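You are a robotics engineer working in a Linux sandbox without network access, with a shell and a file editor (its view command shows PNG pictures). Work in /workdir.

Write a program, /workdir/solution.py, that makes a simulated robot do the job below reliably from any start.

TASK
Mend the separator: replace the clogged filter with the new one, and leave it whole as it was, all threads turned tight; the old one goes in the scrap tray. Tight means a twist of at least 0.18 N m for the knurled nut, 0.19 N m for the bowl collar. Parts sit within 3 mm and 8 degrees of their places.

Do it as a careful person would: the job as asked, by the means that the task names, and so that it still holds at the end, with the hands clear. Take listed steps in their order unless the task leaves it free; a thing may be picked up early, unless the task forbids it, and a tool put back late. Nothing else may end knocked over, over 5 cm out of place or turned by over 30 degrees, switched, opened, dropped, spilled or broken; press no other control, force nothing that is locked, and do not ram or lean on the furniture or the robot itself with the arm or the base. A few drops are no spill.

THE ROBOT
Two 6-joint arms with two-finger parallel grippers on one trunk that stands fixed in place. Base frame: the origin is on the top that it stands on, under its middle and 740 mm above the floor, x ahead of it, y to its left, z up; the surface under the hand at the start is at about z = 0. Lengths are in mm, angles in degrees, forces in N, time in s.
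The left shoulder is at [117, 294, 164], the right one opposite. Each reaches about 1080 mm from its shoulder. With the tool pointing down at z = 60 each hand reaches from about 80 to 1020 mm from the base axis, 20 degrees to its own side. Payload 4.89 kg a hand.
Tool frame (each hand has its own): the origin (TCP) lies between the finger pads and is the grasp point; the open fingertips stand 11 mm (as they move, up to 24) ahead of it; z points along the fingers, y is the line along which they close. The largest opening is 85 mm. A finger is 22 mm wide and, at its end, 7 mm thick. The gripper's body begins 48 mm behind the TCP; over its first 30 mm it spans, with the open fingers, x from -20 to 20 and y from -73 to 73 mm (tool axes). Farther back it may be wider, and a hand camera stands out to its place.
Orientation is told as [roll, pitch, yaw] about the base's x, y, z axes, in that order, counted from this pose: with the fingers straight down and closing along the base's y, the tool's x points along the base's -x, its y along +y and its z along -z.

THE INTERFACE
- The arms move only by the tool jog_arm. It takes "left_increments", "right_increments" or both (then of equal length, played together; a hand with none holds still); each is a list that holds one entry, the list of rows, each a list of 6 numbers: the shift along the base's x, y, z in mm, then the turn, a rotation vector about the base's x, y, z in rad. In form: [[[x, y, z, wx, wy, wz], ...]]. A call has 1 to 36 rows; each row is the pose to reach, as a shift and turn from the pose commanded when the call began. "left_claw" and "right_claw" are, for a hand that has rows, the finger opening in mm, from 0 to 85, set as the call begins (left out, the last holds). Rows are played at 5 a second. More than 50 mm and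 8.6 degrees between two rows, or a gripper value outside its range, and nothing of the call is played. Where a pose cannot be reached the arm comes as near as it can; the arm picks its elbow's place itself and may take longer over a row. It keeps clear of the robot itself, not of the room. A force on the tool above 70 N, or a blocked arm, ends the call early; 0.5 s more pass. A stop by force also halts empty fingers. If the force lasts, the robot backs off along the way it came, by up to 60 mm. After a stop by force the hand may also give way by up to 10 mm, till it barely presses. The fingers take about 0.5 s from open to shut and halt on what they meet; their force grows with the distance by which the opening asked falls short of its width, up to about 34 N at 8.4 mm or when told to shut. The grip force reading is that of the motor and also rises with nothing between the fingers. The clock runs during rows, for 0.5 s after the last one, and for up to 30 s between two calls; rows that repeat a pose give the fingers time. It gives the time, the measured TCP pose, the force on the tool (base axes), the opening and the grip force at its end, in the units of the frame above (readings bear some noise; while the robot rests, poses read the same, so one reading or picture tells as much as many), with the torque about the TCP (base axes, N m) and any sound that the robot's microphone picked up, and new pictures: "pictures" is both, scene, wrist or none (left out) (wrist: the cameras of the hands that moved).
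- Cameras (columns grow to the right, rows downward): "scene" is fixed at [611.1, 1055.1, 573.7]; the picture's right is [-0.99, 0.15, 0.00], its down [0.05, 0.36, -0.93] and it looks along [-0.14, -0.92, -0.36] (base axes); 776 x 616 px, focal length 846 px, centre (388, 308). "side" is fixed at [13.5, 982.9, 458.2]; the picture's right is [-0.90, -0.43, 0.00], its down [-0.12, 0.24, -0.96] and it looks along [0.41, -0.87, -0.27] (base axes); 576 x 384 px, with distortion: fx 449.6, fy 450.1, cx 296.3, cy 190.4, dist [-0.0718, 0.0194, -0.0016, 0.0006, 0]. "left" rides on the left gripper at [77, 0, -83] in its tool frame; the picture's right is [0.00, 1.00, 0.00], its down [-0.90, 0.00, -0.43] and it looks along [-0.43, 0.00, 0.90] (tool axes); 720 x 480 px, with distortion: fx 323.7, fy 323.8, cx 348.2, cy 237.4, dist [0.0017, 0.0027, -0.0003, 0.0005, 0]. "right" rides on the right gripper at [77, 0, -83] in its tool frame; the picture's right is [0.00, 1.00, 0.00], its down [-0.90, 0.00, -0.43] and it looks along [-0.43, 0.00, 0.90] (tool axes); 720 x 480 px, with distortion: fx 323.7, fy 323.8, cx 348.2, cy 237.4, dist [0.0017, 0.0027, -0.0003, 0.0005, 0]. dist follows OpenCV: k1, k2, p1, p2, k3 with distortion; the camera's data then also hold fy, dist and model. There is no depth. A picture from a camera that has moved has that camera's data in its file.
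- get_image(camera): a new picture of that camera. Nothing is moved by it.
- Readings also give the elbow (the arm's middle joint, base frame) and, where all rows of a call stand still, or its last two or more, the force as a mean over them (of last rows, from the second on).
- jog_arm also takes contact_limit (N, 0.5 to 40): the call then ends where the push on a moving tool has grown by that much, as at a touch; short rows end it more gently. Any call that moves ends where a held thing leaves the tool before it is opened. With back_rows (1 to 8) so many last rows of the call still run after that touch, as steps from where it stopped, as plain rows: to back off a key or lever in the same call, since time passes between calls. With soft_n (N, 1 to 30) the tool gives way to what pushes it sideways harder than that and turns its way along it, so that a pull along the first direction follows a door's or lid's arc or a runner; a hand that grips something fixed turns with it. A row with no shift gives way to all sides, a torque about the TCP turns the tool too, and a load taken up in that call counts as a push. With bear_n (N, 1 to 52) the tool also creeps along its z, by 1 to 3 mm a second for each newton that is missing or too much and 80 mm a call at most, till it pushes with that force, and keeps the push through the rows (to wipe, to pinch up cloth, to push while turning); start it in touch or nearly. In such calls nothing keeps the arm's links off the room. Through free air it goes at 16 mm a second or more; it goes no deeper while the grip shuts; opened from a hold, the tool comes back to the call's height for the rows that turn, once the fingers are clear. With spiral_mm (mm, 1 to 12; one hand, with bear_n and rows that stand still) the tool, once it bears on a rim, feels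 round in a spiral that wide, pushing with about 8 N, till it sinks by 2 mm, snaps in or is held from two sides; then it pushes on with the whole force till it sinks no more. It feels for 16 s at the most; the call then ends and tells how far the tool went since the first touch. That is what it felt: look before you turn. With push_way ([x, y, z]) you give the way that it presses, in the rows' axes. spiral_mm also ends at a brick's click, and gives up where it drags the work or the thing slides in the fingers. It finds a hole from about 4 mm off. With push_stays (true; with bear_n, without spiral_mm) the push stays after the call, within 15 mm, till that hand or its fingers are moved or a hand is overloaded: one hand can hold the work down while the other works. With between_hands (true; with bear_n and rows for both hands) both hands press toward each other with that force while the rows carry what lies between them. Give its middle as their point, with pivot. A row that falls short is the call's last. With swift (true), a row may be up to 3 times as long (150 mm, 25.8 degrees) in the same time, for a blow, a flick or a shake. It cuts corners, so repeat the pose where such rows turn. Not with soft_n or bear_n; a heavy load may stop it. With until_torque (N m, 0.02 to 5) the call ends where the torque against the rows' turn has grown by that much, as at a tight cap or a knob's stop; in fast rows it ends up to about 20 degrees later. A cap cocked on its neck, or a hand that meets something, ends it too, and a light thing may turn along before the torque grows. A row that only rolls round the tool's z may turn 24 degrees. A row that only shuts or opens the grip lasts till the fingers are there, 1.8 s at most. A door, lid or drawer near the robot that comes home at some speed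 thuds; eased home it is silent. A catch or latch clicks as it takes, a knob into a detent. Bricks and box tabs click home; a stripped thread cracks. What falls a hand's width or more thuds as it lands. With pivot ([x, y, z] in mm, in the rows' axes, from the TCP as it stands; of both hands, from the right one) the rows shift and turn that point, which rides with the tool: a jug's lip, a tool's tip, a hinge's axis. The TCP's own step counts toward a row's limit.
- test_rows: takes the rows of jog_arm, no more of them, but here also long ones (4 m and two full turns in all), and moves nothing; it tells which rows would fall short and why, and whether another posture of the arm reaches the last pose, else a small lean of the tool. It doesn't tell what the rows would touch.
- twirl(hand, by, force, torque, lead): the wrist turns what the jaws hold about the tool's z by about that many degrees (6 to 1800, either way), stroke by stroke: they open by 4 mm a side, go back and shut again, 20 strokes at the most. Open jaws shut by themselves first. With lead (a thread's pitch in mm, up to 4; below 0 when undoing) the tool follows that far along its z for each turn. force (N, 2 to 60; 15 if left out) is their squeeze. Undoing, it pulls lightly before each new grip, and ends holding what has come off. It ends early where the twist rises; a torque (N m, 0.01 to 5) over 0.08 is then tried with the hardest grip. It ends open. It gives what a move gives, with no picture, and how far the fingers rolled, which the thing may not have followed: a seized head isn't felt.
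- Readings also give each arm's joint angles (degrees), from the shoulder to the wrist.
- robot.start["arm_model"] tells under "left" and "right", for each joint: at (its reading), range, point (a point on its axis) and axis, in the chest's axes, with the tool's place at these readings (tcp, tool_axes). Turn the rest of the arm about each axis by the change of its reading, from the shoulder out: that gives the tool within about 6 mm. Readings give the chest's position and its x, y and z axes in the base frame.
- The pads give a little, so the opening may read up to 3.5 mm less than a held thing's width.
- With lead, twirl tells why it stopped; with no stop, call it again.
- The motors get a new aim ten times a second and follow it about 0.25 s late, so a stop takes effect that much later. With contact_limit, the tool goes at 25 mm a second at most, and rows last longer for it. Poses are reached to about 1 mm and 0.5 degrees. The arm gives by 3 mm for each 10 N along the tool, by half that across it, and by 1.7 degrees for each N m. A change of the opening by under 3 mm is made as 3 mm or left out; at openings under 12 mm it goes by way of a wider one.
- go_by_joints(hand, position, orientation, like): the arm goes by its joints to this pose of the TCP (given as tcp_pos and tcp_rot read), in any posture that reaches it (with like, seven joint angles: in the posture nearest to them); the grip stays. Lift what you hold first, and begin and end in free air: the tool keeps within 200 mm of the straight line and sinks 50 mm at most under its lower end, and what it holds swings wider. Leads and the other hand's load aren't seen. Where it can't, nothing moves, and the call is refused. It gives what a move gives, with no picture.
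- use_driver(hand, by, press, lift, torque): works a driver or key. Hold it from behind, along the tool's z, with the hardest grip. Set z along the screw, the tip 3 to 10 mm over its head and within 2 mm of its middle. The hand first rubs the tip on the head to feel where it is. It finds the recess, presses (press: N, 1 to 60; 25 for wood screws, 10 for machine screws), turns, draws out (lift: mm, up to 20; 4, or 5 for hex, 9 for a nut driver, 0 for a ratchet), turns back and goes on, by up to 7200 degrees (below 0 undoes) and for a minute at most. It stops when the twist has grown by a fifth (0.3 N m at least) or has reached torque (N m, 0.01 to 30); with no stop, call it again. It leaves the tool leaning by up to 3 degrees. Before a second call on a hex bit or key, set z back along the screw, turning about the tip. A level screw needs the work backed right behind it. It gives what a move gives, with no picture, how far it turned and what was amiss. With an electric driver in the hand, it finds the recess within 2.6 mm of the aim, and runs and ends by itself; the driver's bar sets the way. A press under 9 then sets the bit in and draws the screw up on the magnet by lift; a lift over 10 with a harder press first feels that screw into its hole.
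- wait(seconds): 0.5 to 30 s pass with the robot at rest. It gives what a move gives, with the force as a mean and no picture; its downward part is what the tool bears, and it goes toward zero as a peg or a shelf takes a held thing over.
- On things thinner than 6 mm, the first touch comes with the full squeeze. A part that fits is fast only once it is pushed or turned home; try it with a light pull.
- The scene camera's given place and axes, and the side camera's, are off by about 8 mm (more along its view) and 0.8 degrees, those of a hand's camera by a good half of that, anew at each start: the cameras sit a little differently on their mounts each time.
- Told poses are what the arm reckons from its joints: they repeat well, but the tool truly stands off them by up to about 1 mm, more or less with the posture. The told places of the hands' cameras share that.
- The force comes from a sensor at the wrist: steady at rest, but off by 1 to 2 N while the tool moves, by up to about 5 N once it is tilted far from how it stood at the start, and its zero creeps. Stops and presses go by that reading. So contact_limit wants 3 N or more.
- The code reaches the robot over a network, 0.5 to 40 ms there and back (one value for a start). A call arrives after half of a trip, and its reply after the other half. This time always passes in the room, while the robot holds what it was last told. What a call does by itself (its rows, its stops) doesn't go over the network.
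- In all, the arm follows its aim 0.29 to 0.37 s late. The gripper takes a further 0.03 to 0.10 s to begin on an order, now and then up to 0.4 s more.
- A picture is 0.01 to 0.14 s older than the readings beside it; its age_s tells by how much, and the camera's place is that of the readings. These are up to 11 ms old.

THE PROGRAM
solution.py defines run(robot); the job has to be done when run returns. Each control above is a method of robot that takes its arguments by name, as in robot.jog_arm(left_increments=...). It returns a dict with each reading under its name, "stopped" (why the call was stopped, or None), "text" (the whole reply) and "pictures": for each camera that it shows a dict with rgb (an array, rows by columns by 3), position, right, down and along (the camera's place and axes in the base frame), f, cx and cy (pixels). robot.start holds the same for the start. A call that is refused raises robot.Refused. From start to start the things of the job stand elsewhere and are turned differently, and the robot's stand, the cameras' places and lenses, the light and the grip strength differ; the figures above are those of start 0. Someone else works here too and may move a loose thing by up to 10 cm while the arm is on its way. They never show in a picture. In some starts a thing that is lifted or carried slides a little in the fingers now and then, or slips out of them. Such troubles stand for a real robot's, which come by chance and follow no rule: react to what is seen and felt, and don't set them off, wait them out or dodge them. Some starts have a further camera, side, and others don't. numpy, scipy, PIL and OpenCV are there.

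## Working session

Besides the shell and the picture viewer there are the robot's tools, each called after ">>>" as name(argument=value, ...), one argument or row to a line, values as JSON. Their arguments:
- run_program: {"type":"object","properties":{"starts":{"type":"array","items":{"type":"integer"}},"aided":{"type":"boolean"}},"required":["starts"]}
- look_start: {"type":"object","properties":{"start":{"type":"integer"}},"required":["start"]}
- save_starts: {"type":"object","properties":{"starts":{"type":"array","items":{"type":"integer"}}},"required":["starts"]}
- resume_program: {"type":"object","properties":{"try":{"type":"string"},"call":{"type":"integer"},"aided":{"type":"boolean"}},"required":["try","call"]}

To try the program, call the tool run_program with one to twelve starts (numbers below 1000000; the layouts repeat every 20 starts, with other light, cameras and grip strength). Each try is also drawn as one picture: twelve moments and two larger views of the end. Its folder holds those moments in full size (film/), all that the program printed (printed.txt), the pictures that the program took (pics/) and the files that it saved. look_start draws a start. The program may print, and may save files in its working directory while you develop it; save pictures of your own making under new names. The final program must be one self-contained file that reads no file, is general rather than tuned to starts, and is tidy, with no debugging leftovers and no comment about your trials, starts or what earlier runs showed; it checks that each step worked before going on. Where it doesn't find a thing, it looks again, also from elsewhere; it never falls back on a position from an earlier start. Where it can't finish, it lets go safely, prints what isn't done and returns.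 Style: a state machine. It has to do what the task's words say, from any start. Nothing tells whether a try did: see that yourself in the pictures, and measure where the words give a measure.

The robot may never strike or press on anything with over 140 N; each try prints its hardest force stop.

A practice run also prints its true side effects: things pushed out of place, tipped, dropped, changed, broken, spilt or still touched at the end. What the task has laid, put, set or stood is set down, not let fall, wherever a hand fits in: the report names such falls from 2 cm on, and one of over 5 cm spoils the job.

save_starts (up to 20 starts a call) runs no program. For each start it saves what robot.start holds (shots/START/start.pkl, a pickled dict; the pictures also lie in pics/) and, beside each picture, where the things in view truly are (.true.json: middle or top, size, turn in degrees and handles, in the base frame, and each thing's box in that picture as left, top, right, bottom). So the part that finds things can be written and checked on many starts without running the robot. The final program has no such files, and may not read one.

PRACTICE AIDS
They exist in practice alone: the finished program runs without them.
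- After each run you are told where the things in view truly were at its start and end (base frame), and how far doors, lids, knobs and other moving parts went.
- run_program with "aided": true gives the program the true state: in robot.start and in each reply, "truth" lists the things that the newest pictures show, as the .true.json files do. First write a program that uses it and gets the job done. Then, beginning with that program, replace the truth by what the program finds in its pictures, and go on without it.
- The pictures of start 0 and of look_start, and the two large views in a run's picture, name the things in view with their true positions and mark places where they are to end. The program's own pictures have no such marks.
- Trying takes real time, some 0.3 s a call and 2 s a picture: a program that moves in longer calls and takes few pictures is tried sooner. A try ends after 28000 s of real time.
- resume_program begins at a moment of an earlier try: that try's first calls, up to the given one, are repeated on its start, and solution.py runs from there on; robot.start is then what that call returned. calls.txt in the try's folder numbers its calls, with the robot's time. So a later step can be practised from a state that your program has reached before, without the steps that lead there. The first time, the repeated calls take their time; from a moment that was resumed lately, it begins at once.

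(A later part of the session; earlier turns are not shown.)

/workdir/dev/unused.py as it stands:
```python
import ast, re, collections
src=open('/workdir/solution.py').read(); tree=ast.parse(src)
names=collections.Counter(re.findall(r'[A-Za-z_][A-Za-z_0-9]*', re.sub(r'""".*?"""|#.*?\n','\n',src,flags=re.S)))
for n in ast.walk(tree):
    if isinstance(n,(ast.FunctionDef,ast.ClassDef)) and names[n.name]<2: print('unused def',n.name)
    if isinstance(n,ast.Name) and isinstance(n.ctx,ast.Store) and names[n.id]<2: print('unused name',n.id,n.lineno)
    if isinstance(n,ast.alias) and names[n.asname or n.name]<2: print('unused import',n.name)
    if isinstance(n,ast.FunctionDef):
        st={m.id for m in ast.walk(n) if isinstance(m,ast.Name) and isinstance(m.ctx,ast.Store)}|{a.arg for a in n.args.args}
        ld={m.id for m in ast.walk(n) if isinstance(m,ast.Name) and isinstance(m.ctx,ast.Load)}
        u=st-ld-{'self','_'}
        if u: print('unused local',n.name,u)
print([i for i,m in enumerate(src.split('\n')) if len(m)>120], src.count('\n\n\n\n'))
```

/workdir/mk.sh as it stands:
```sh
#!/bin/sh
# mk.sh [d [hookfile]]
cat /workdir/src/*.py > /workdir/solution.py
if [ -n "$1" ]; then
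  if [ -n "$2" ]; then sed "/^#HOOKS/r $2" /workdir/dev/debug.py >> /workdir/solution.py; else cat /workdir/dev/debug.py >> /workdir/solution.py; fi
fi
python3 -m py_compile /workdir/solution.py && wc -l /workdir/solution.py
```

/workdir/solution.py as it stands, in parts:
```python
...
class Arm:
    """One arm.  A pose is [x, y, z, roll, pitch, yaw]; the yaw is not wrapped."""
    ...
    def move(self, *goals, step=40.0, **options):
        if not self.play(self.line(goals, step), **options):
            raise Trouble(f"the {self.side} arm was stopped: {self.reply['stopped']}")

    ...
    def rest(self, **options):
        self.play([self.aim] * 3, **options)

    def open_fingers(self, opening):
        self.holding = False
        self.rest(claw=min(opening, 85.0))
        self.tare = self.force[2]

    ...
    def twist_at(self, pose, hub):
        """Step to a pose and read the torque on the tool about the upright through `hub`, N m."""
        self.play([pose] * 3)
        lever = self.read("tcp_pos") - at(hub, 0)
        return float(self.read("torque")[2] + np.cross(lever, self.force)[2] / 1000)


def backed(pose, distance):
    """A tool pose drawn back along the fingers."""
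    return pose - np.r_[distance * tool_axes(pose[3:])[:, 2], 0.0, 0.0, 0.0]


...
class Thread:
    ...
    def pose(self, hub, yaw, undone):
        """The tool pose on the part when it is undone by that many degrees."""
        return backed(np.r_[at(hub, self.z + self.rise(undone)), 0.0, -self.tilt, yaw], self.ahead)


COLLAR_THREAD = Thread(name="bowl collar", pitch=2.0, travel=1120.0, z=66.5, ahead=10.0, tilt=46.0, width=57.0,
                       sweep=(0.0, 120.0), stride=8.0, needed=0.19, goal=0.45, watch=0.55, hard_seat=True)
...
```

>>> resume_program(
  try="031_start55",
  call=460,
  aided=true,
)

```text
start 55: the program ran to its end; ended at 967 s after 23 calls; force stops 0; side effects: trap collar is still touched; picture: runs/035_start55/film.png
truly, at the start (base frame, mm): vane ring middle [390.0, 45.0, 72.0], turned -90.0 degrees; new filter middle [286.0, -51.0, 22.0], turned 47.0 degrees; baffle disc middle [390.0, 45.0, 108.0], turned -86.0 degrees; separator bowl middle [390.0, 45.0, 108.0], turned -90.0 degrees; knurled nut middle [390.0, 45.0, 119.0], turned -90.0 degrees; bowl collar middle [390.0, 45.0, 62.0], turned -90.0 degrees; clogged filter middle [390.0, 45.0, 90.0], turned -90.0 degrees; trap scrap top [450.0, -175.0, 12.0], turned -90.0 degrees; scrap tray middle [450.0, -175.0, 19.0], turned -90.0 degrees; separator leaflet middle [645.0, 30.0, 133.0], turned -89.0 degrees; separator head middle [390.0, 45.0, 68.0], turned -90.0 degrees; work board middle [390.0, 45.0, 4.0], turned -90.0 degrees
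truly, at the end (base frame, mm): vane ring middle [388.0, 43.0, 72.0], turned -99.0 degrees; new filter middle [388.0, 43.0, 90.0], turned -9.0 degrees; baffle disc middle [389.0, 43.0, 108.0], turned 140.0 degrees; separator bowl middle [388.0, 43.0, 108.0], turned -89.0 degrees; knurled nut middle [388.0, 43.0, 119.0], turned 0.0 degrees; bowl collar middle [388.0, 43.0, 61.0], turned 10.0 degrees; clogged filter middle [450.0, -177.0, 26.0], turned -91.0 degrees; trap scrap top [450.0, -175.0, 12.0], turned -90.0 degrees; separator head middle [388.0, 43.0, 68.0], turned -90.0 degrees; work board middle [390.0, 45.0, 4.0], turned -90.0 degrees; scrap tray middle [450.0, -175.0, 19.0], turned -90.0 degrees; separator leaflet middle [645.0, 30.0, 133.0], turned -89.0 degrees
right_tcp_pos: [386.1, 36.3, 74.1]
right_tcp_rot: [0.0, -46.3, 72.2]
right_ft_force: [-0.2, -4.6, 2.1]
right_torque: [0.02, -0.18, 0.59]
right_grip_width: 56.7
right_gripper_force: 32.1
stops so far: 1, the hardest at 70 N
collar [388.0, 43.0, 61.0] y-20 r head [388.0, 43.0, 68.0] y-90
1 -0.30 [-1.   0.8  2.6] 
2 -0.41 [-1.5  1.4  3.4] collar [388.0, 43.0, 61.0] y-18 r head [388.0, 43.0, 68.0] y-90
3 -0.35 [-1.8  0.9  3.3] 
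4 0.03 [-1.6  0.8  3.4] 
5 -0.30 [-1.3  0.5  3.6] collar [388.0, 43.0, 61.0] y-15 r head [388.0, 43.0, 68.0] y-90
6 -0.08 [-0.8  0.3  4.1] 
8 -0.09 [-1.2  0.5  4.3] 
10 -0.20 [-1.2  0.8  4.9] collar [388.0, 43.0, 61.0] y-10 r head [388.0, 43.0, 68.0] y-90
12 -0.11 [ 0.4 -2.1  4.8] 
15 0.02 [ 1.  -3.3  5. ] 
18 -0.03 [ 1.  -2.3  4.3] collar [388.0, 43.0, 61.0] y-2 r head [388.0, 43.0, 68.0] y-90
21 -0.05 [-0.1  0.1  4.3] 
25 -0.25 [-1.3 -0.7  4.2] 
30 -0.22 [-1.  -1.3  5.1] collar [388.0, 43.0, 61.0] y10 r head [388.0, 43.0, 68.0] y-90
```

```bash
cd /workdir && tail -22 runs/031_start0/calls.txt | tr '\n' ';'; cat src/*.py > solution.py && cat >> solution.py <<'EOF'

def run(robot):
    print("\n".join(l for l in robot.start["text"].split("\n") if l.startswith(("right_t", "right_f", "right_g", "stop"))))
    arm = Arm(robot, "right"); p = arm.aim.copy(); hub = backed(p, -10)[:2]; yaw0 = p[5]; T = COLLAR_THREAD
    def truth():
        r = robot.get_image(camera="right")
        return ' '.join(f"{t['name'][-6:]} y{t['yaw']:.0f}" for t in r['truth'] if t['name'] in ('bowl collar', 'separator head'))
    def many(pose, idle=0): return np.round([arm.twist_at(pose, hub) - idle for _ in range(6)], 2)
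    first = many(arm.aim)
    arm.open_fingers(69); idles = many(arm.aim); idle = idles.mean(); print(first - idle, idles - idle, truth()); arm.rest(claw=0.0)
    for d in (0, -1, -2, -4, 4, 10, 20, 30, 20, 10, 6, 3, 0, -3):
        print(d, many(T.pose(hub, yaw0 + d, 0), idle) if abs(yaw0 + d - arm.aim[5]) < 8.2 or not arm.move(T.pose(hub, yaw0 + d, 0)) else '', truth())
EOF
```

```text
443 903.1 s jog_arm;444 904.5 s jog_arm;445 905.8 s jog_arm;446 907.1 s jog_arm;447 908.6 s jog_arm;448 909.9 s jog_arm;449 911.2 s jog_arm;450 912.5 s jog_arm;451 915.8 s jog_arm;452 917.1 s jog_arm;453 920.4 s jog_arm;454 921.7 s jog_arm;455 921.9 s test_rows;456 923.8 s jog_arm;457 925.1 s jog_arm;458 925.5 s test_rows;459 926.8 s jog_arm;460 928.1 s jog_arm;461 928.2 s test_rows;462 931.5 s jog_arm;463 932.8 s jog_arm;464 937.2 s jog_arm;
```

>>> resume_program(
  try="031_start55",
  call=460,
  aided=true,
)

```text
start 55: the program ran to its end; ended at 1079 s after 117 calls; force stops 0; side effects: trap collar is still touched; picture: runs/036_start55/film.png
truly, at the start (base frame, mm): vane ring middle [390.0, 45.0, 72.0], turned -90.0 degrees; new filter middle [286.0, -51.0, 22.0], turned 47.0 degrees; baffle disc middle [390.0, 45.0, 108.0], turned -86.0 degrees; separator bowl middle [390.0, 45.0, 108.0], turned -90.0 degrees; knurled nut middle [390.0, 45.0, 119.0], turned -90.0 degrees; bowl collar middle [390.0, 45.0, 62.0], turned -90.0 degrees; clogged filter middle [390.0, 45.0, 90.0], turned -90.0 degrees; trap scrap top [450.0, -175.0, 12.0], turned -90.0 degrees; scrap tray middle [450.0, -175.0, 19.0], turned -90.0 degrees; separator leaflet middle [645.0, 30.0, 133.0], turned -89.0 degrees; separator head middle [390.0, 45.0, 68.0], turned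 -90.0 degrees; work board middle [390.0, 45.0, 4.0], turned -90.0 degrees
truly, at the end (base frame, mm): vane ring middle [388.0, 43.0, 72.0], turned -99.0 degrees; new filter middle [388.0, 43.0, 90.0], turned -9.0 degrees; baffle disc middle [389.0, 42.0, 108.0], turned 140.0 degrees; separator bowl middle [388.0, 43.0, 107.0], turned -90.0 degrees; knurled nut middle [388.0, 43.0, 119.0], turned 0.0 degrees; bowl collar middle [388.0, 43.0, 61.0], turned -21.0 degrees; clogged filter middle [450.0, -177.0, 26.0], turned -91.0 degrees; trap scrap top [450.0, -175.0, 12.0], turned -90.0 degrees; separator head middle [388.0, 43.0, 68.0], turned -90.0 degrees; work board middle [390.0, 45.0, 4.0], turned -90.0 degrees; scrap tray middle [450.0, -175.0, 19.0], turned -90.0 degrees; separator leaflet middle [645.0, 30.0, 133.0], turned -89.0 degrees
right_tcp_pos: [386.1, 36.3, 74.1]
right_tcp_rot: [0.0, -46.3, 72.2]
right_ft_force: [-0.2, -4.6, 2.1]
right_torque: [0.02, -0.18, 0.59]
right_grip_width: 56.7
right_gripper_force: 32.1
stops so far: 1, the hardest at 70 N
[0.31833333 0.20833333 0.03833333 0.02833333 0.20833333 0.23833333] [ 0.01833333 -0.00166667 -0.00166667 -0.00166667 -0.01166667 -0.00166667] collar y-20 r head y-90
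0 [-0.11 -0.22  0.03 -0.08  0.06 -0.01] collar y-20 r head y-90
-1 [0.59 0.49 0.33 0.34 0.12 0.15] collar y-21 r head y-90
-2 [0.56 0.5  0.43 0.25 0.21 0.3 ] collar y-21 r head y-90
-4 [ 0.6   0.56  0.51  0.15  0.25 -0.05] collar y-22 r head y-90
4 [-0.18 -0.07 -0.07 -0.   -0.09 -0.12] collar y-15 r head y-90
10 [ 0.    0.05 -0.18 -0.21 -0.15  0.07] collar y-9 r head y-90
20 [-0.16 -0.2  -0.2  -0.16 -0.2  -0.08] collar y1 r head y-90
30 [-0.24 -0.23 -0.2  -0.2  -0.21 -0.19] collar y11 r head y-90
20 [-0.08 -0.12 -0.1  -0.06  0.   -0.03] collar y1 r head y-90
10 [-0.22 -0.02  0.07 -0.22 -0.   -0.11] collar y-9 r head y-90
6 [-0.09  0.26  0.18  0.12 -0.17 -0.1 ] collar y-13 r head y-90
3 [ 0.28  0.08 -0.02  0.02 -0.03 -0.07] collar y-16 r head y-90
0 [ 0.42  0.22  0.12 -0.11 -0.22 -0.13] collar y-19 r head y-90
-3 [0.71 0.46 0.37 0.36 0.29 0.19] collar y-21 r head y-90
```

```bash
cd /workdir && ./mk.sh && python3 dev/unused.py && diff <(cat src_031/*.py) solution.py
```

```text
1646 /workdir/solution.py
[] 0
881c881
< NUT_THREAD = Thread(name="knurled nut", pitch=1.25, travel=2140.0, z=137.0, ahead=0.0, tilt=0.0, width=26.4,
---
> NUT_THREAD = Thread(name="knurled nut", pitch=1.25, travel=2140.0, z=139.5, ahead=0.0, tilt=0.0, width=26.4,
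```

>>> run_program(
  starts=[58,59,60,61,62,63,64,65,67,68,69,70],
)

```text
start 58: the program ran to its end; ended at 968 s after 462 calls; force stops 0; side effects: none; picture: runs/037_start58/film.png
truly, at the start (base frame, mm): vane ring middle [290.0, -5.0, 72.0], turned -90.0 degrees; new filter middle [180.0, 3.0, 22.0], turned -3.0 degrees; baffle disc middle [290.0, -5.0, 108.0], turned -86.0 degrees; separator bowl middle [290.0, -5.0, 108.0], turned -90.0 degrees; knurled nut middle [290.0, -5.0, 119.0], turned -90.0 degrees; bowl collar middle [290.0, -5.0, 62.0], turned -90.0 degrees; clogged filter middle [290.0, -5.0, 90.0], turned -90.0 degrees; trap scrap top [350.0, -225.0, 12.0], turned -90.0 degrees; separator leaflet middle [557.0, 39.0, 133.0], turned -89.0 degrees; scrap tray middle [350.0, -225.0, 19.0], turned -90.0 degrees; separator head middle [290.0, -5.0, 68.0], turned -90.0 degrees; work board middle [290.0, -5.0, 4.0], turned -90.0 degrees
truly, at the end (base frame, mm): vane ring middle [289.0, -7.0, 72.0], turned -91.0 degrees; new filter middle [289.0, -6.0, 90.0], turned -4.0 degrees; baffle disc middle [289.0, -6.0, 108.0], turned -88.0 degrees; separator bowl middle [289.0, -6.0, 107.0], turned -91.0 degrees; knurled nut middle [289.0, -6.0, 119.0], turned 4.0 degrees; bowl collar middle [289.0, -6.0, 61.0], turned -18.0 degrees; clogged filter middle [349.0, -226.0, 26.0], turned -97.0 degrees; trap scrap top [350.0, -225.0, 12.0], turned -90.0 degrees; separator head middle [289.0, -6.0, 68.0], turned -90.0 degrees; work board middle [290.0, -5.0, 4.0], turned -90.0 degrees; separator leaflet middle [557.0, 39.0, 133.0], turned -89.0 degrees; scrap tray middle [350.0, -225.0, 19.0], turned -90.0 degrees
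The knurled nut is tight at 0.32 N m.
The bowl collar is tight at 0.64 N m.
The separator is mended and the clogged filter is in the scrap tray.

start 59: the program ran to its end; ended at 926 s after 452 calls; force stops 0; side effects: none; picture: runs/037_start59/film.png
truly, at the start (base frame, mm): vane ring middle [340.0, 95.0, 72.0], turned -90.0 degrees; new filter middle [267.0, -101.0, 22.0], turned -177.0 degrees; baffle disc middle [340.0, 95.0, 108.0], turned -86.0 degrees; separator bowl middle [340.0, 95.0, 108.0], turned -90.0 degrees; knurled nut middle [340.0, 95.0, 119.0], turned -90.0 degrees; bowl collar middle [340.0, 95.0, 62.0], turned -90.0 degrees; clogged filter middle [340.0, 95.0, 90.0], turned -90.0 degrees; trap scrap top [400.0, -125.0, 12.0], turned -90.0 degrees; separator leaflet middle [600.0, 95.0, 133.0], turned -90.0 degrees; scrap tray middle [400.0, -125.0, 19.0], turned -90.0 degrees
truly, at the end (base frame, mm): vane ring middle [340.0, 93.0, 72.0], turned -92.0 degrees; new filter middle [340.0, 93.0, 90.0], turned -179.0 degrees; baffle disc middle [340.0, 93.0, 108.0], turned -92.0 degrees; separator bowl middle [340.0, 94.0, 107.0], turned -90.0 degrees; knurled nut middle [340.0, 93.0, 119.0], turned 1.0 degrees; bowl collar middle [340.0, 93.0, 61.0], turned -23.0 degrees; clogged filter middle [401.0, -125.0, 26.0], turned -90.0 degrees; trap scrap top [401.0, -126.0, 12.0], turned -90.0 degrees; separator head middle [340.0, 93.0, 68.0], turned -90.0 degrees; work board middle [341.0, 95.0, 4.0], turned -90.0 degrees; separator leaflet middle [600.0, 95.0, 133.0], turned -90.0 degrees; scrap tray middle [401.0, -126.0, 19.0], turned -90.0 degrees
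The knurled nut is tight at 0.32 N m.
The bowl collar is tight at 0.67 N m.
The separator is mended and the clogged filter is in the scrap tray.

start 60: the program ran to its end; ended at 936 s after 466 calls; force stops 0; side effects: none; picture: runs/037_start60/film.png
truly, at the start (base frame, mm): vane ring middle [290.0, 145.0, 72.0], turned -90.0 degrees; new filter middle [166.0, 42.0, 22.0], turned 57.0 degrees; baffle disc middle [290.0, 145.0, 108.0], turned -86.0 degrees; separator bowl middle [290.0, 145.0, 108.0], turned -90.0 degrees; knurled nut middle [290.0, 145.0, 119.0], turned -90.0 degrees; bowl collar middle [290.0, 145.0, 62.0], turned -90.0 degrees; clogged filter middle [290.0, 145.0, 90.0], turned -90.0 degrees; trap scrap top [251.0, -43.0, 12.0], turned 168.0 degrees; separator leaflet middle [551.0, 160.0, 133.0], turned -89.0 degrees; separator head middle [290.0, 145.0, 68.0], turned -90.0 degrees; work board middle [290.0, 145.0, 4.0], turned -90.0 degrees; scrap tray middle [251.0, -43.0, 19.0], turned 168.0 degrees
truly, at the end (base frame, mm): vane ring middle [288.0, 144.0, 72.0], turned -92.0 degrees; new filter middle [288.0, 145.0, 90.0], turned 55.0 degrees; baffle disc middle [289.0, 144.0, 108.0], turned -89.0 degrees; separator bowl middle [288.0, 144.0, 107.0], turned -90.0 degrees; knurled nut middle [288.0, 144.0, 119.0], turned 2.0 degrees; bowl collar middle [288.0, 144.0, 61.0], turned -15.0 degrees; clogged filter middle [248.0, -42.0, 26.0], turned -90.0 degrees; trap scrap top [250.0, -43.0, 12.0], turned 168.0 degrees; separator head middle [288.0, 144.0, 68.0], turned -91.0 degrees; work board middle [289.0, 145.0, 4.0], turned -90.0 degrees; separator leaflet middle [551.0, 160.0, 133.0], turned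 -89.0 degrees; scrap tray middle [250.0, -43.0, 19.0], turned 168.0 degrees
The knurled nut is tight at 0.33 N m.
The bowl collar is tight at 0.73 N m.
The separator is mended and the clogged filter is in the scrap tray.

start 61: the program ran to its end; ended at 921 s after 458 calls; force stops 0; side effects: none; picture: runs/037_start61/film.png
truly, at the start (base frame, mm): vane ring middle [340.0, 95.0, 72.0], turned -90.0 degrees; new filter middle [240.0, -83.0, 22.0], turned 150.0 degrees; baffle disc middle [340.0, 95.0, 108.0], turned -86.0 degrees; separator bowl middle [340.0, 95.0, 108.0], turned -90.0 degrees; knurled nut middle [340.0, 95.0, 119.0], turned -90.0 degrees; bowl collar middle [340.0, 95.0, 62.0], turned -90.0 degrees; clogged filter middle [340.0, 95.0, 90.0], turned -90.0 degrees; trap scrap top [400.0, -125.0, 12.0], turned -90.0 degrees; separator leaflet middle [603.0, 78.0, 133.0], turned -91.0 degrees; scrap tray middle [400.0, -125.0, 19.0], turned -90.0 degrees
truly, at the end (base frame, mm): vane ring middle [338.0, 92.0, 72.0], turned -91.0 degrees; new filter middle [338.0, 93.0, 90.0], turned 148.0 degrees; baffle disc middle [338.0, 92.0, 108.0], turned -88.0 degrees; separator bowl middle [337.0, 92.0, 107.0], turned -90.0 degrees; knurled nut middle [338.0, 92.0, 119.0], turned 4.0 degrees; bowl collar middle [338.0, 92.0, 61.0], turned -14.0 degrees; clogged filter middle [400.0, -124.0, 26.0], turned -90.0 degrees; trap scrap top [400.0, -125.0, 12.0], turned -90.0 degrees; separator head middle [338.0, 92.0, 68.0], turned -90.0 degrees; work board middle [340.0, 95.0, 4.0], turned -90.0 degrees; separator leaflet middle [603.0, 78.0, 133.0], turned -91.0 degrees; scrap tray middle [400.0, -125.0, 19.0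], turned -90.0 degrees
The knurled nut is tight at 0.41 N m.
The bowl collar is tight at 0.43 N m.
The separator is mended and the clogged filter is in the scrap tray.

start 62: the program ran to its end; ended at 938 s after 460 calls; force stops 0; side effects: none; picture: runs/037_start62/film.png
truly, at the start (base frame, mm): vane ring middle [340.0, 95.0, 72.0], turned -90.0 degrees; new filter middle [281.0, -63.0, 22.0], turned 60.0 degrees; baffle disc middle [340.0, 95.0, 108.0], turned -86.0 degrees; separator bowl middle [340.0, 95.0, 108.0], turned -90.0 degrees; knurled nut middle [340.0, 95.0, 119.0], turned -90.0 degrees; bowl collar middle [340.0, 95.0, 62.0], turned -90.0 degrees; clogged filter middle [340.0, 95.0, 90.0], turned -90.0 degrees; trap scrap top [400.0, -125.0, 12.0], turned -90.0 degrees; scrap tray middle [400.0, -125.0, 19.0], turned -90.0 degrees; separator leaflet middle [600.0, 95.0, 133.0], turned -90.0 degrees; separator head middle [340.0, 95.0, 68.0], turned -90.0 degrees; work board middle [340.0, 95.0, 4.0], turned -90.0 degrees
truly, at the end (base frame, mm): vane ring middle [338.0, 90.0, 72.0], turned -91.0 degrees; new filter middle [338.0, 90.0, 90.0], turned 58.0 degrees; baffle disc middle [338.0, 90.0, 108.0], turned -83.0 degrees; separator bowl middle [338.0, 91.0, 107.0], turned -90.0 degrees; knurled nut middle [338.0, 91.0, 119.0], turned 6.0 degrees; bowl collar middle [338.0, 91.0, 61.0], turned -44.0 degrees; clogged filter middle [398.0, -125.0, 26.0], turned -96.0 degrees; trap scrap top [400.0, -125.0, 12.0], turned -90.0 degrees; separator head middle [338.0, 91.0, 68.0], turned -90.0 degrees; work board middle [340.0, 95.0, 4.0], turned -90.0 degrees; separator leaflet middle [600.0, 95.0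, 133.0], turned -90.0 degrees; scrap tray middle [400.0, -125.0, 19.0], turned -90.0 degrees
The knurled nut is tight at 0.32 N m.
The bowl collar is tight at 0.60 N m.
The separator is mended and the clogged filter is in the scrap tray.

start 63: the program ran to its end; ended at 962 s after 463 calls; force stops 0; side effects: none; picture: runs/037_start63/film.png
truly, at the start (base frame, mm): vane ring middle [390.0, 145.0, 72.0], turned -90.0 degrees; new filter middle [236.0, -40.0, 18.0], turned 125.0 degrees; baffle disc middle [390.0, 145.0, 108.0], turned -85.0 degrees; separator bowl middle [390.0, 145.0, 108.0], turned -90.0 degrees; knurled nut middle [390.0, 145.0, 119.0], turned -90.0 degrees; bowl collar middle [390.0, 145.0, 62.0], turned -90.0 degrees; clogged filter middle [390.0, 145.0, 90.0], turned -90.0 degrees; trap scrap top [450.0, -75.0, 12.0], turned -90.0 degrees; separator leaflet middle [653.0, 172.0, 133.0], turned -90.0 degrees; scrap tray middle [450.0, -75.0, 19.0], turned -90.0 degrees; separator head middle [390.0, 145.0, 68.0], turned -90.0 degrees; work board middle [390.0, 145.0, 4.0], turned -90.0 degrees
truly, at the end (base frame, mm): vane ring middle [388.0, 142.0, 72.0], turned -93.0 degrees; new filter middle [388.0, 142.0, 90.0], turned 122.0 degrees; baffle disc middle [388.0, 142.0, 108.0], turned -91.0 degrees; separator bowl middle [388.0, 142.0, 107.0], turned -90.0 degrees; knurled nut middle [388.0, 142.0, 119.0], turned -1.0 degrees; bowl collar middle [388.0, 142.0, 61.0], turned -20.0 degrees; clogged filter middle [449.0, -76.0, 26.0], turned -90.0 degrees; trap scrap top [450.0, -75.0, 12.0], turned -90.0 degrees; separator head middle [388.0, 142.0, 68.0], turned -90.0 degrees; work board middle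 [391.0, 145.0, 4.0], turned -90.0 degrees; separator leaflet middle [653.0, 172.0, 133.0], turned -90.0 degrees; scrap tray middle [450.0, -75.0, 19.0], turned -90.0 degrees
The knurled nut is tight at 0.39 N m.
The bowl collar is tight at 0.70 N m.
The separator is mended and the clogged filter is in the scrap tray.

start 64: the program ran to its end; ended at 982 s after 491 calls; force stops 0; side effects: none; picture: runs/037_start64/film.png
truly, at the start (base frame, mm): vane ring middle [340.0, 95.0, 72.0], turned -90.0 degrees; new filter middle [207.0, 8.0, 22.0], turned -142.0 degrees; baffle disc middle [340.0, 95.0, 108.0], turned -86.0 degrees; separator bowl middle [340.0, 95.0, 108.0], turned -90.0 degrees; knurled nut middle [340.0, 95.0, 119.0], turned -90.0 degrees; bowl collar middle [340.0, 95.0, 62.0], turned -90.0 degrees; clogged filter middle [340.0, 95.0, 90.0], turned -90.0 degrees; trap scrap top [400.0, -125.0, 12.0], turned -90.0 degrees; separator leaflet middle [600.0, 95.0, 133.0], turned -90.0 degrees; scrap tray middle [400.0, -125.0, 19.0], turned -90.0 degrees; separator head middle [340.0, 95.0, 68.0], turned -90.0 degrees; work board middle [340.0, 95.0, 4.0], turned -90.0 degrees
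truly, at the end (base frame, mm): vane ring middle [338.0, 91.0, 72.0], turned -91.0 degrees; new filter middle [338.0, 91.0, 90.0], turned -143.0 degrees; baffle disc middle [338.0, 91.0, 108.0], turned -78.0 degrees; separator bowl middle [338.0, 91.0, 107.0], turned -89.0 degrees; knurled nut middle [337.0, 91.0, 119.0], turned 4.0 degrees; bowl collar middle [337.0, 91.0, 61.0], turned -20.0 degrees; clogged filter middle [400.0, -123.0, 26.0], turned -90.0 degrees; trap scrap top [400.0, -125.0, 12.0], turned -90.0 degrees; separator head middle [337.0, 91.0, 68.0], turned -90.0 degrees; work board middle [340.0, 95.0, 4.0], turned -90.0 degrees; separator leaflet middle [600.0, 95.0, 133.0], turned -90.0 degrees; scrap tray middle [400.0, -125.0, 19.0], turned -90.0 degrees
In remove_bowl: the part has slipped from the fingers
In fit_baffle: the part has slipped from the fingers
The knurled nut is tight at 0.34 N m.
The bowl collar is tight at 0.44 N m.
The separator is mended and the clogged filter is in the scrap tray.

start 65: the program ran to its end; ended at 891 s after 450 calls; force stops 0; side effects: none; picture: runs/037_start65/film.png
truly, at the start (base frame, mm): vane ring middle [390.0, 45.0, 72.0], turned -90.0 degrees; new filter middle [297.0, -14.0, 22.0], turned 140.0 degrees; baffle disc middle [390.0, 45.0, 108.0], turned -86.0 degrees; separator bowl middle [390.0, 45.0, 108.0], turned -90.0 degrees; knurled nut middle [390.0, 45.0, 119.0], turned -90.0 degrees; bowl collar middle [390.0, 45.0, 62.0], turned -90.0 degrees; clogged filter middle [390.0, 45.0, 90.0], turned -90.0 degrees; trap scrap top [450.0, -175.0, 12.0], turned -90.0 degrees; separator leaflet middle [649.0, 56.0, 133.0], turned -89.0 degrees; separator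 head middle [390.0, 45.0, 68.0], turned -90.0 degrees; scrap tray middle [450.0, -175.0, 19.0], turned -90.0 degrees; work board middle [390.0, 45.0, 4.0], turned -90.0 degrees
truly, at the end (base frame, mm): vane ring middle [390.0, 43.0, 72.0], turned -91.0 degrees; new filter middle [390.0, 43.0, 90.0], turned 138.0 degrees; baffle disc middle [390.0, 43.0, 108.0], turned -73.0 degrees; separator bowl middle [389.0, 44.0, 107.0], turned -83.0 degrees; knurled nut middle [390.0, 44.0, 119.0], turned -22.0 degrees; bowl collar middle [390.0, 44.0, 61.0], turned -17.0 degrees; clogged filter middle [451.0, -176.0, 26.0], turned -90.0 degrees; trap scrap top [451.0, -175.0, 12.0], turned -90.0 degrees; separator head middle [390.0, 44.0, 68.0], turned -90.0 degrees; work board middle [391.0, 45.0, 4.0], turned -90.0 degrees; separator leaflet middle [649.0, 56.0, 133.0], turned -89.0 degrees; scrap tray middle [451.0, -175.0, 19.0], turned -90.0 degrees
The knurled nut is tight at 0.33 N m.
The bowl collar is tight at 0.53 N m.
The separator is mended and the clogged filter is in the scrap tray.

start 67: the program ran to its end; ended at 960 s after 496 calls; force stops 0; side effects: none; picture: runs/037_start67/film.png
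truly, at the start (base frame, mm): vane ring middle [290.0, 45.0, 72.0], turned -90.0 degrees; new filter middle [192.0, 33.0, 22.0], turned 151.0 degrees; baffle disc middle [290.0, 45.0, 108.0], turned -86.0 degrees; separator bowl middle [290.0, 45.0, 108.0], turned -90.0 degrees; knurled nut middle [290.0, 45.0, 119.0], turned -90.0 degrees; bowl collar middle [290.0, 45.0, 62.0], turned -90.0 degrees; clogged filter middle [290.0, 45.0, 90.0], turned -90.0 degrees; trap scrap top [350.0, -175.0, 12.0], turned -90.0 degrees; separator leaflet middle [556.0, 58.0, 133.0], turned -91.0 degrees; scrap tray middle [350.0, -175.0, 19.0], turned -90.0 degrees
truly, at the end (base frame, mm): vane ring middle [289.0, 45.0, 72.0], turned -91.0 degrees; new filter middle [289.0, 44.0, 90.0], turned 150.0 degrees; baffle disc middle [289.0, 45.0, 108.0], turned -88.0 degrees; separator bowl middle [289.0, 45.0, 107.0], turned -90.0 degrees; knurled nut middle [289.0, 44.0, 119.0], turned -52.0 degrees; bowl collar middle [289.0, 44.0, 61.0], turned -14.0 degrees; clogged filter middle [350.0, -174.0, 26.0], turned -91.0 degrees; trap scrap top [350.0, -174.0, 12.0], turned -90.0 degrees; separator head middle [289.0, 44.0, 68.0], turned -90.0 degrees; work board middle [290.0, 46.0, 4.0], turned -90.0 degrees; separator leaflet middle [556.0, 58.0, 133.0], turned -91.0 degrees; scrap tray middle [350.0, -174.0, 19.0], turned -90.0 degrees
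In remove_nut: the part has slipped from the fingers
The knurled nut is tight at 0.35 N m.
The bowl collar is tight at 0.51 N m.
The separator is mended and the clogged filter is in the scrap tray.

start 68: the program ran to its end; ended at 949 s after 456 calls; force stops 0; side effects: none; picture: runs/037_start68/film.png
truly, at the start (base frame, mm): vane ring middle [390.0, 95.0, 72.0], turned -90.0 degrees; new filter middle [252.0, -84.0, 22.0], turned 27.0 degrees; baffle disc middle [390.0, 95.0, 108.0], turned -86.0 degrees; separator bowl middle [390.0, 95.0, 108.0], turned -90.0 degrees; knurled nut middle [390.0, 95.0, 119.0], turned -90.0 degrees; bowl collar middle [390.0, 95.0, 62.0], turned -90.0 degrees; clogged filter middle [390.0, 95.0, 90.0], turned -90.0 degrees; trap scrap top [393.0, -76.0, 12.0], turned -164.0 degrees; scrap tray middle [393.0, -76.0, 19.0], turned -164.0 degrees; separator leaflet middle [648.0, 107.0, 133.0], turned -90.0 degrees; separator head middle [390.0, 95.0, 68.0], turned -90.0 degrees; work board middle [390.0, 95.0, 4.0], turned -90.0 degrees
truly, at the end (base frame, mm): vane ring middle [390.0, 95.0, 72.0], turned -92.0 degrees; new filter middle [390.0, 95.0, 90.0], turned 25.0 degrees; baffle disc middle [389.0, 95.0, 108.0], turned -75.0 degrees; separator bowl middle [389.0, 95.0, 107.0], turned -90.0 degrees; knurled nut middle [389.0, 95.0, 119.0], turned -13.0 degrees; bowl collar middle [389.0, 95.0, 61.0], turned -22.0 degrees; clogged filter middle [394.0, -76.0, 26.0], turned -90.0 degrees; trap scrap top [393.0, -75.0, 12.0], turned -164.0 degrees; separator head middle [389.0, 95.0, 68.0], turned -90.0 degrees; work board middle [390.0, 96.0, 4.0], turned -90.0 degrees; separator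 leaflet middle [648.0, 107.0, 133.0], turned -90.0 degrees; scrap tray middle [393.0, -75.0, 19.0], turned -164.0 degrees
The knurled nut is tight at 0.37 N m.
The bowl collar is tight at 0.42 N m.
The separator is mended and the clogged filter is in the scrap tray.

start 69: the program ran to its end; ended at 985 s after 510 calls; force stops 0; side effects: none; picture: runs/037_start69/film.png
truly, at the start (base frame, mm): vane ring middle [340.0, 45.0, 72.0], turned -90.0 degrees; new filter middle [285.0, -128.0, 22.0], turned -127.0 degrees; baffle disc middle [340.0, 45.0, 108.0], turned -86.0 degrees; separator bowl middle [340.0, 45.0, 108.0], turned -90.0 degrees; knurled nut middle [340.0, 45.0, 119.0], turned -90.0 degrees; bowl collar middle [340.0, 45.0, 62.0], turned -90.0 degrees; clogged filter middle [340.0, 45.0, 90.0], turned -90.0 degrees; trap scrap top [400.0, -175.0, 12.0], turned -90.0 degrees; scrap tray middle [400.0, -175.0, 19.0], turned -90.0 degrees; separator leaflet middle [602.0, 61.0, 133.0], turned -89.0 degrees; separator head middle [340.0, 45.0, 68.0], turned -90.0 degrees
truly, at the end (base frame, mm): vane ring middle [338.0, 42.0, 72.0], turned -92.0 degrees; new filter middle [338.0, 43.0, 90.0], turned -130.0 degrees; baffle disc middle [338.0, 43.0, 108.0], turned -89.0 degrees; separator bowl middle [338.0, 43.0, 107.0], turned -89.0 degrees; knurled nut middle [338.0, 42.0, 119.0], turned -70.0 degrees; bowl collar middle [338.0, 42.0, 61.0], turned -14.0 degrees; clogged filter middle [399.0, -173.0, 26.0], turned -90.0 degrees; trap scrap top [400.0, -175.0, 12.0], turned -90.0 degrees; separator head middle [338.0, 42.0, 68.0], turned -91.0 degrees; work board middle [340.0, 45.0, 4.0], turned -90.0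 degrees; separator leaflet middle [602.0, 61.0, 133.0], turned -89.0 degrees; scrap tray middle [400.0, -175.0, 19.0], turned -90.0 degrees
The knurled nut is tight at 0.35 N m.
The bowl collar is tight at 0.48 N m.
The separator is mended and the clogged filter is in the scrap tray.

start 70: the program ran to its end; ended at 915 s after 460 calls; force stops 0; side effects: none; picture: runs/037_start70/film.png
truly, at the start (base frame, mm): new filter middle [235.0, -36.0, 17.0], turned -73.0 degrees; separator bowl middle [390.0, 95.0, 108.0], turned -90.0 degrees; knurled nut middle [390.0, 95.0, 119.0], turned -90.0 degrees; bowl collar middle [390.0, 95.0, 62.0], turned -90.0 degrees; clogged filter middle [390.0, 95.0, 90.0], turned -90.0 degrees; trap scrap top [401.0, -56.0, 12.0], turned 169.0 degrees; separator leaflet middle [648.0, 58.0, 133.0], turned -91.0 degrees; scrap tray middle [401.0, -56.0, 19.0], turned 169.0 degrees; separator head middle [390.0, 95.0, 68.0], turned -90.0 degrees; work board middle [390.0, 95.0, 4.0], turned -90.0 degrees
truly, at the end (base frame, mm): vane ring middle [390.0, 94.0, 72.0], turned -92.0 degrees; new filter middle [390.0, 95.0, 90.0], turned -78.0 degrees; baffle disc middle [390.0, 95.0, 108.0], turned -75.0 degrees; separator bowl middle [390.0, 95.0, 107.0], turned -89.0 degrees; knurled nut middle [389.0, 95.0, 119.0], turned -11.0 degrees; bowl collar middle [389.0, 95.0, 61.0], turned -11.0 degrees; clogged filter middle [403.0, -55.0, 26.0], turned -90.0 degrees; trap scrap top [401.0, -55.0, 12.0], turned 169.0 degrees; separator head middle [389.0, 95.0, 68.0], turned -90.0 degrees; work board middle [390.0, 96.0, 4.0], turned -90.0 degrees; scrap tray middle [401.0, -55.0, 19.0], turned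 169.0 degrees; separator leaflet middle [648.0, 58.0, 133.0], turned -91.0 degrees
The knurled nut is tight at 0.38 N m.
The bowl collar is tight at 0.67 N m.
The separator is mended and the clogged filter is in the scrap tray.
```

```bash
cd /workdir && cp -r src src_037 && cat > dev/ends.py <<'EOF'
import sys, glob, cv2, numpy as np
ims=[]
for d in sorted(glob.glob(f'/workdir/runs/{sys.argv[1]}_start*')):
    im=cv2.imread(d+'/film.png')[600:860,690:1110].copy()
    cv2.putText(im,d.split('_')[-1],(4,16),0,.6,(255,255,255),2); ims.append(im)
while len(ims)%3: ims.append(ims[0]*0)
cv2.imwrite('/workdir/v.png',np.vstack([np.hstack(ims[i:i+3]) for i in range(0,len(ims),3)]))
EOF
python3 dev/ends.py 037
```

```text
(no output)
```

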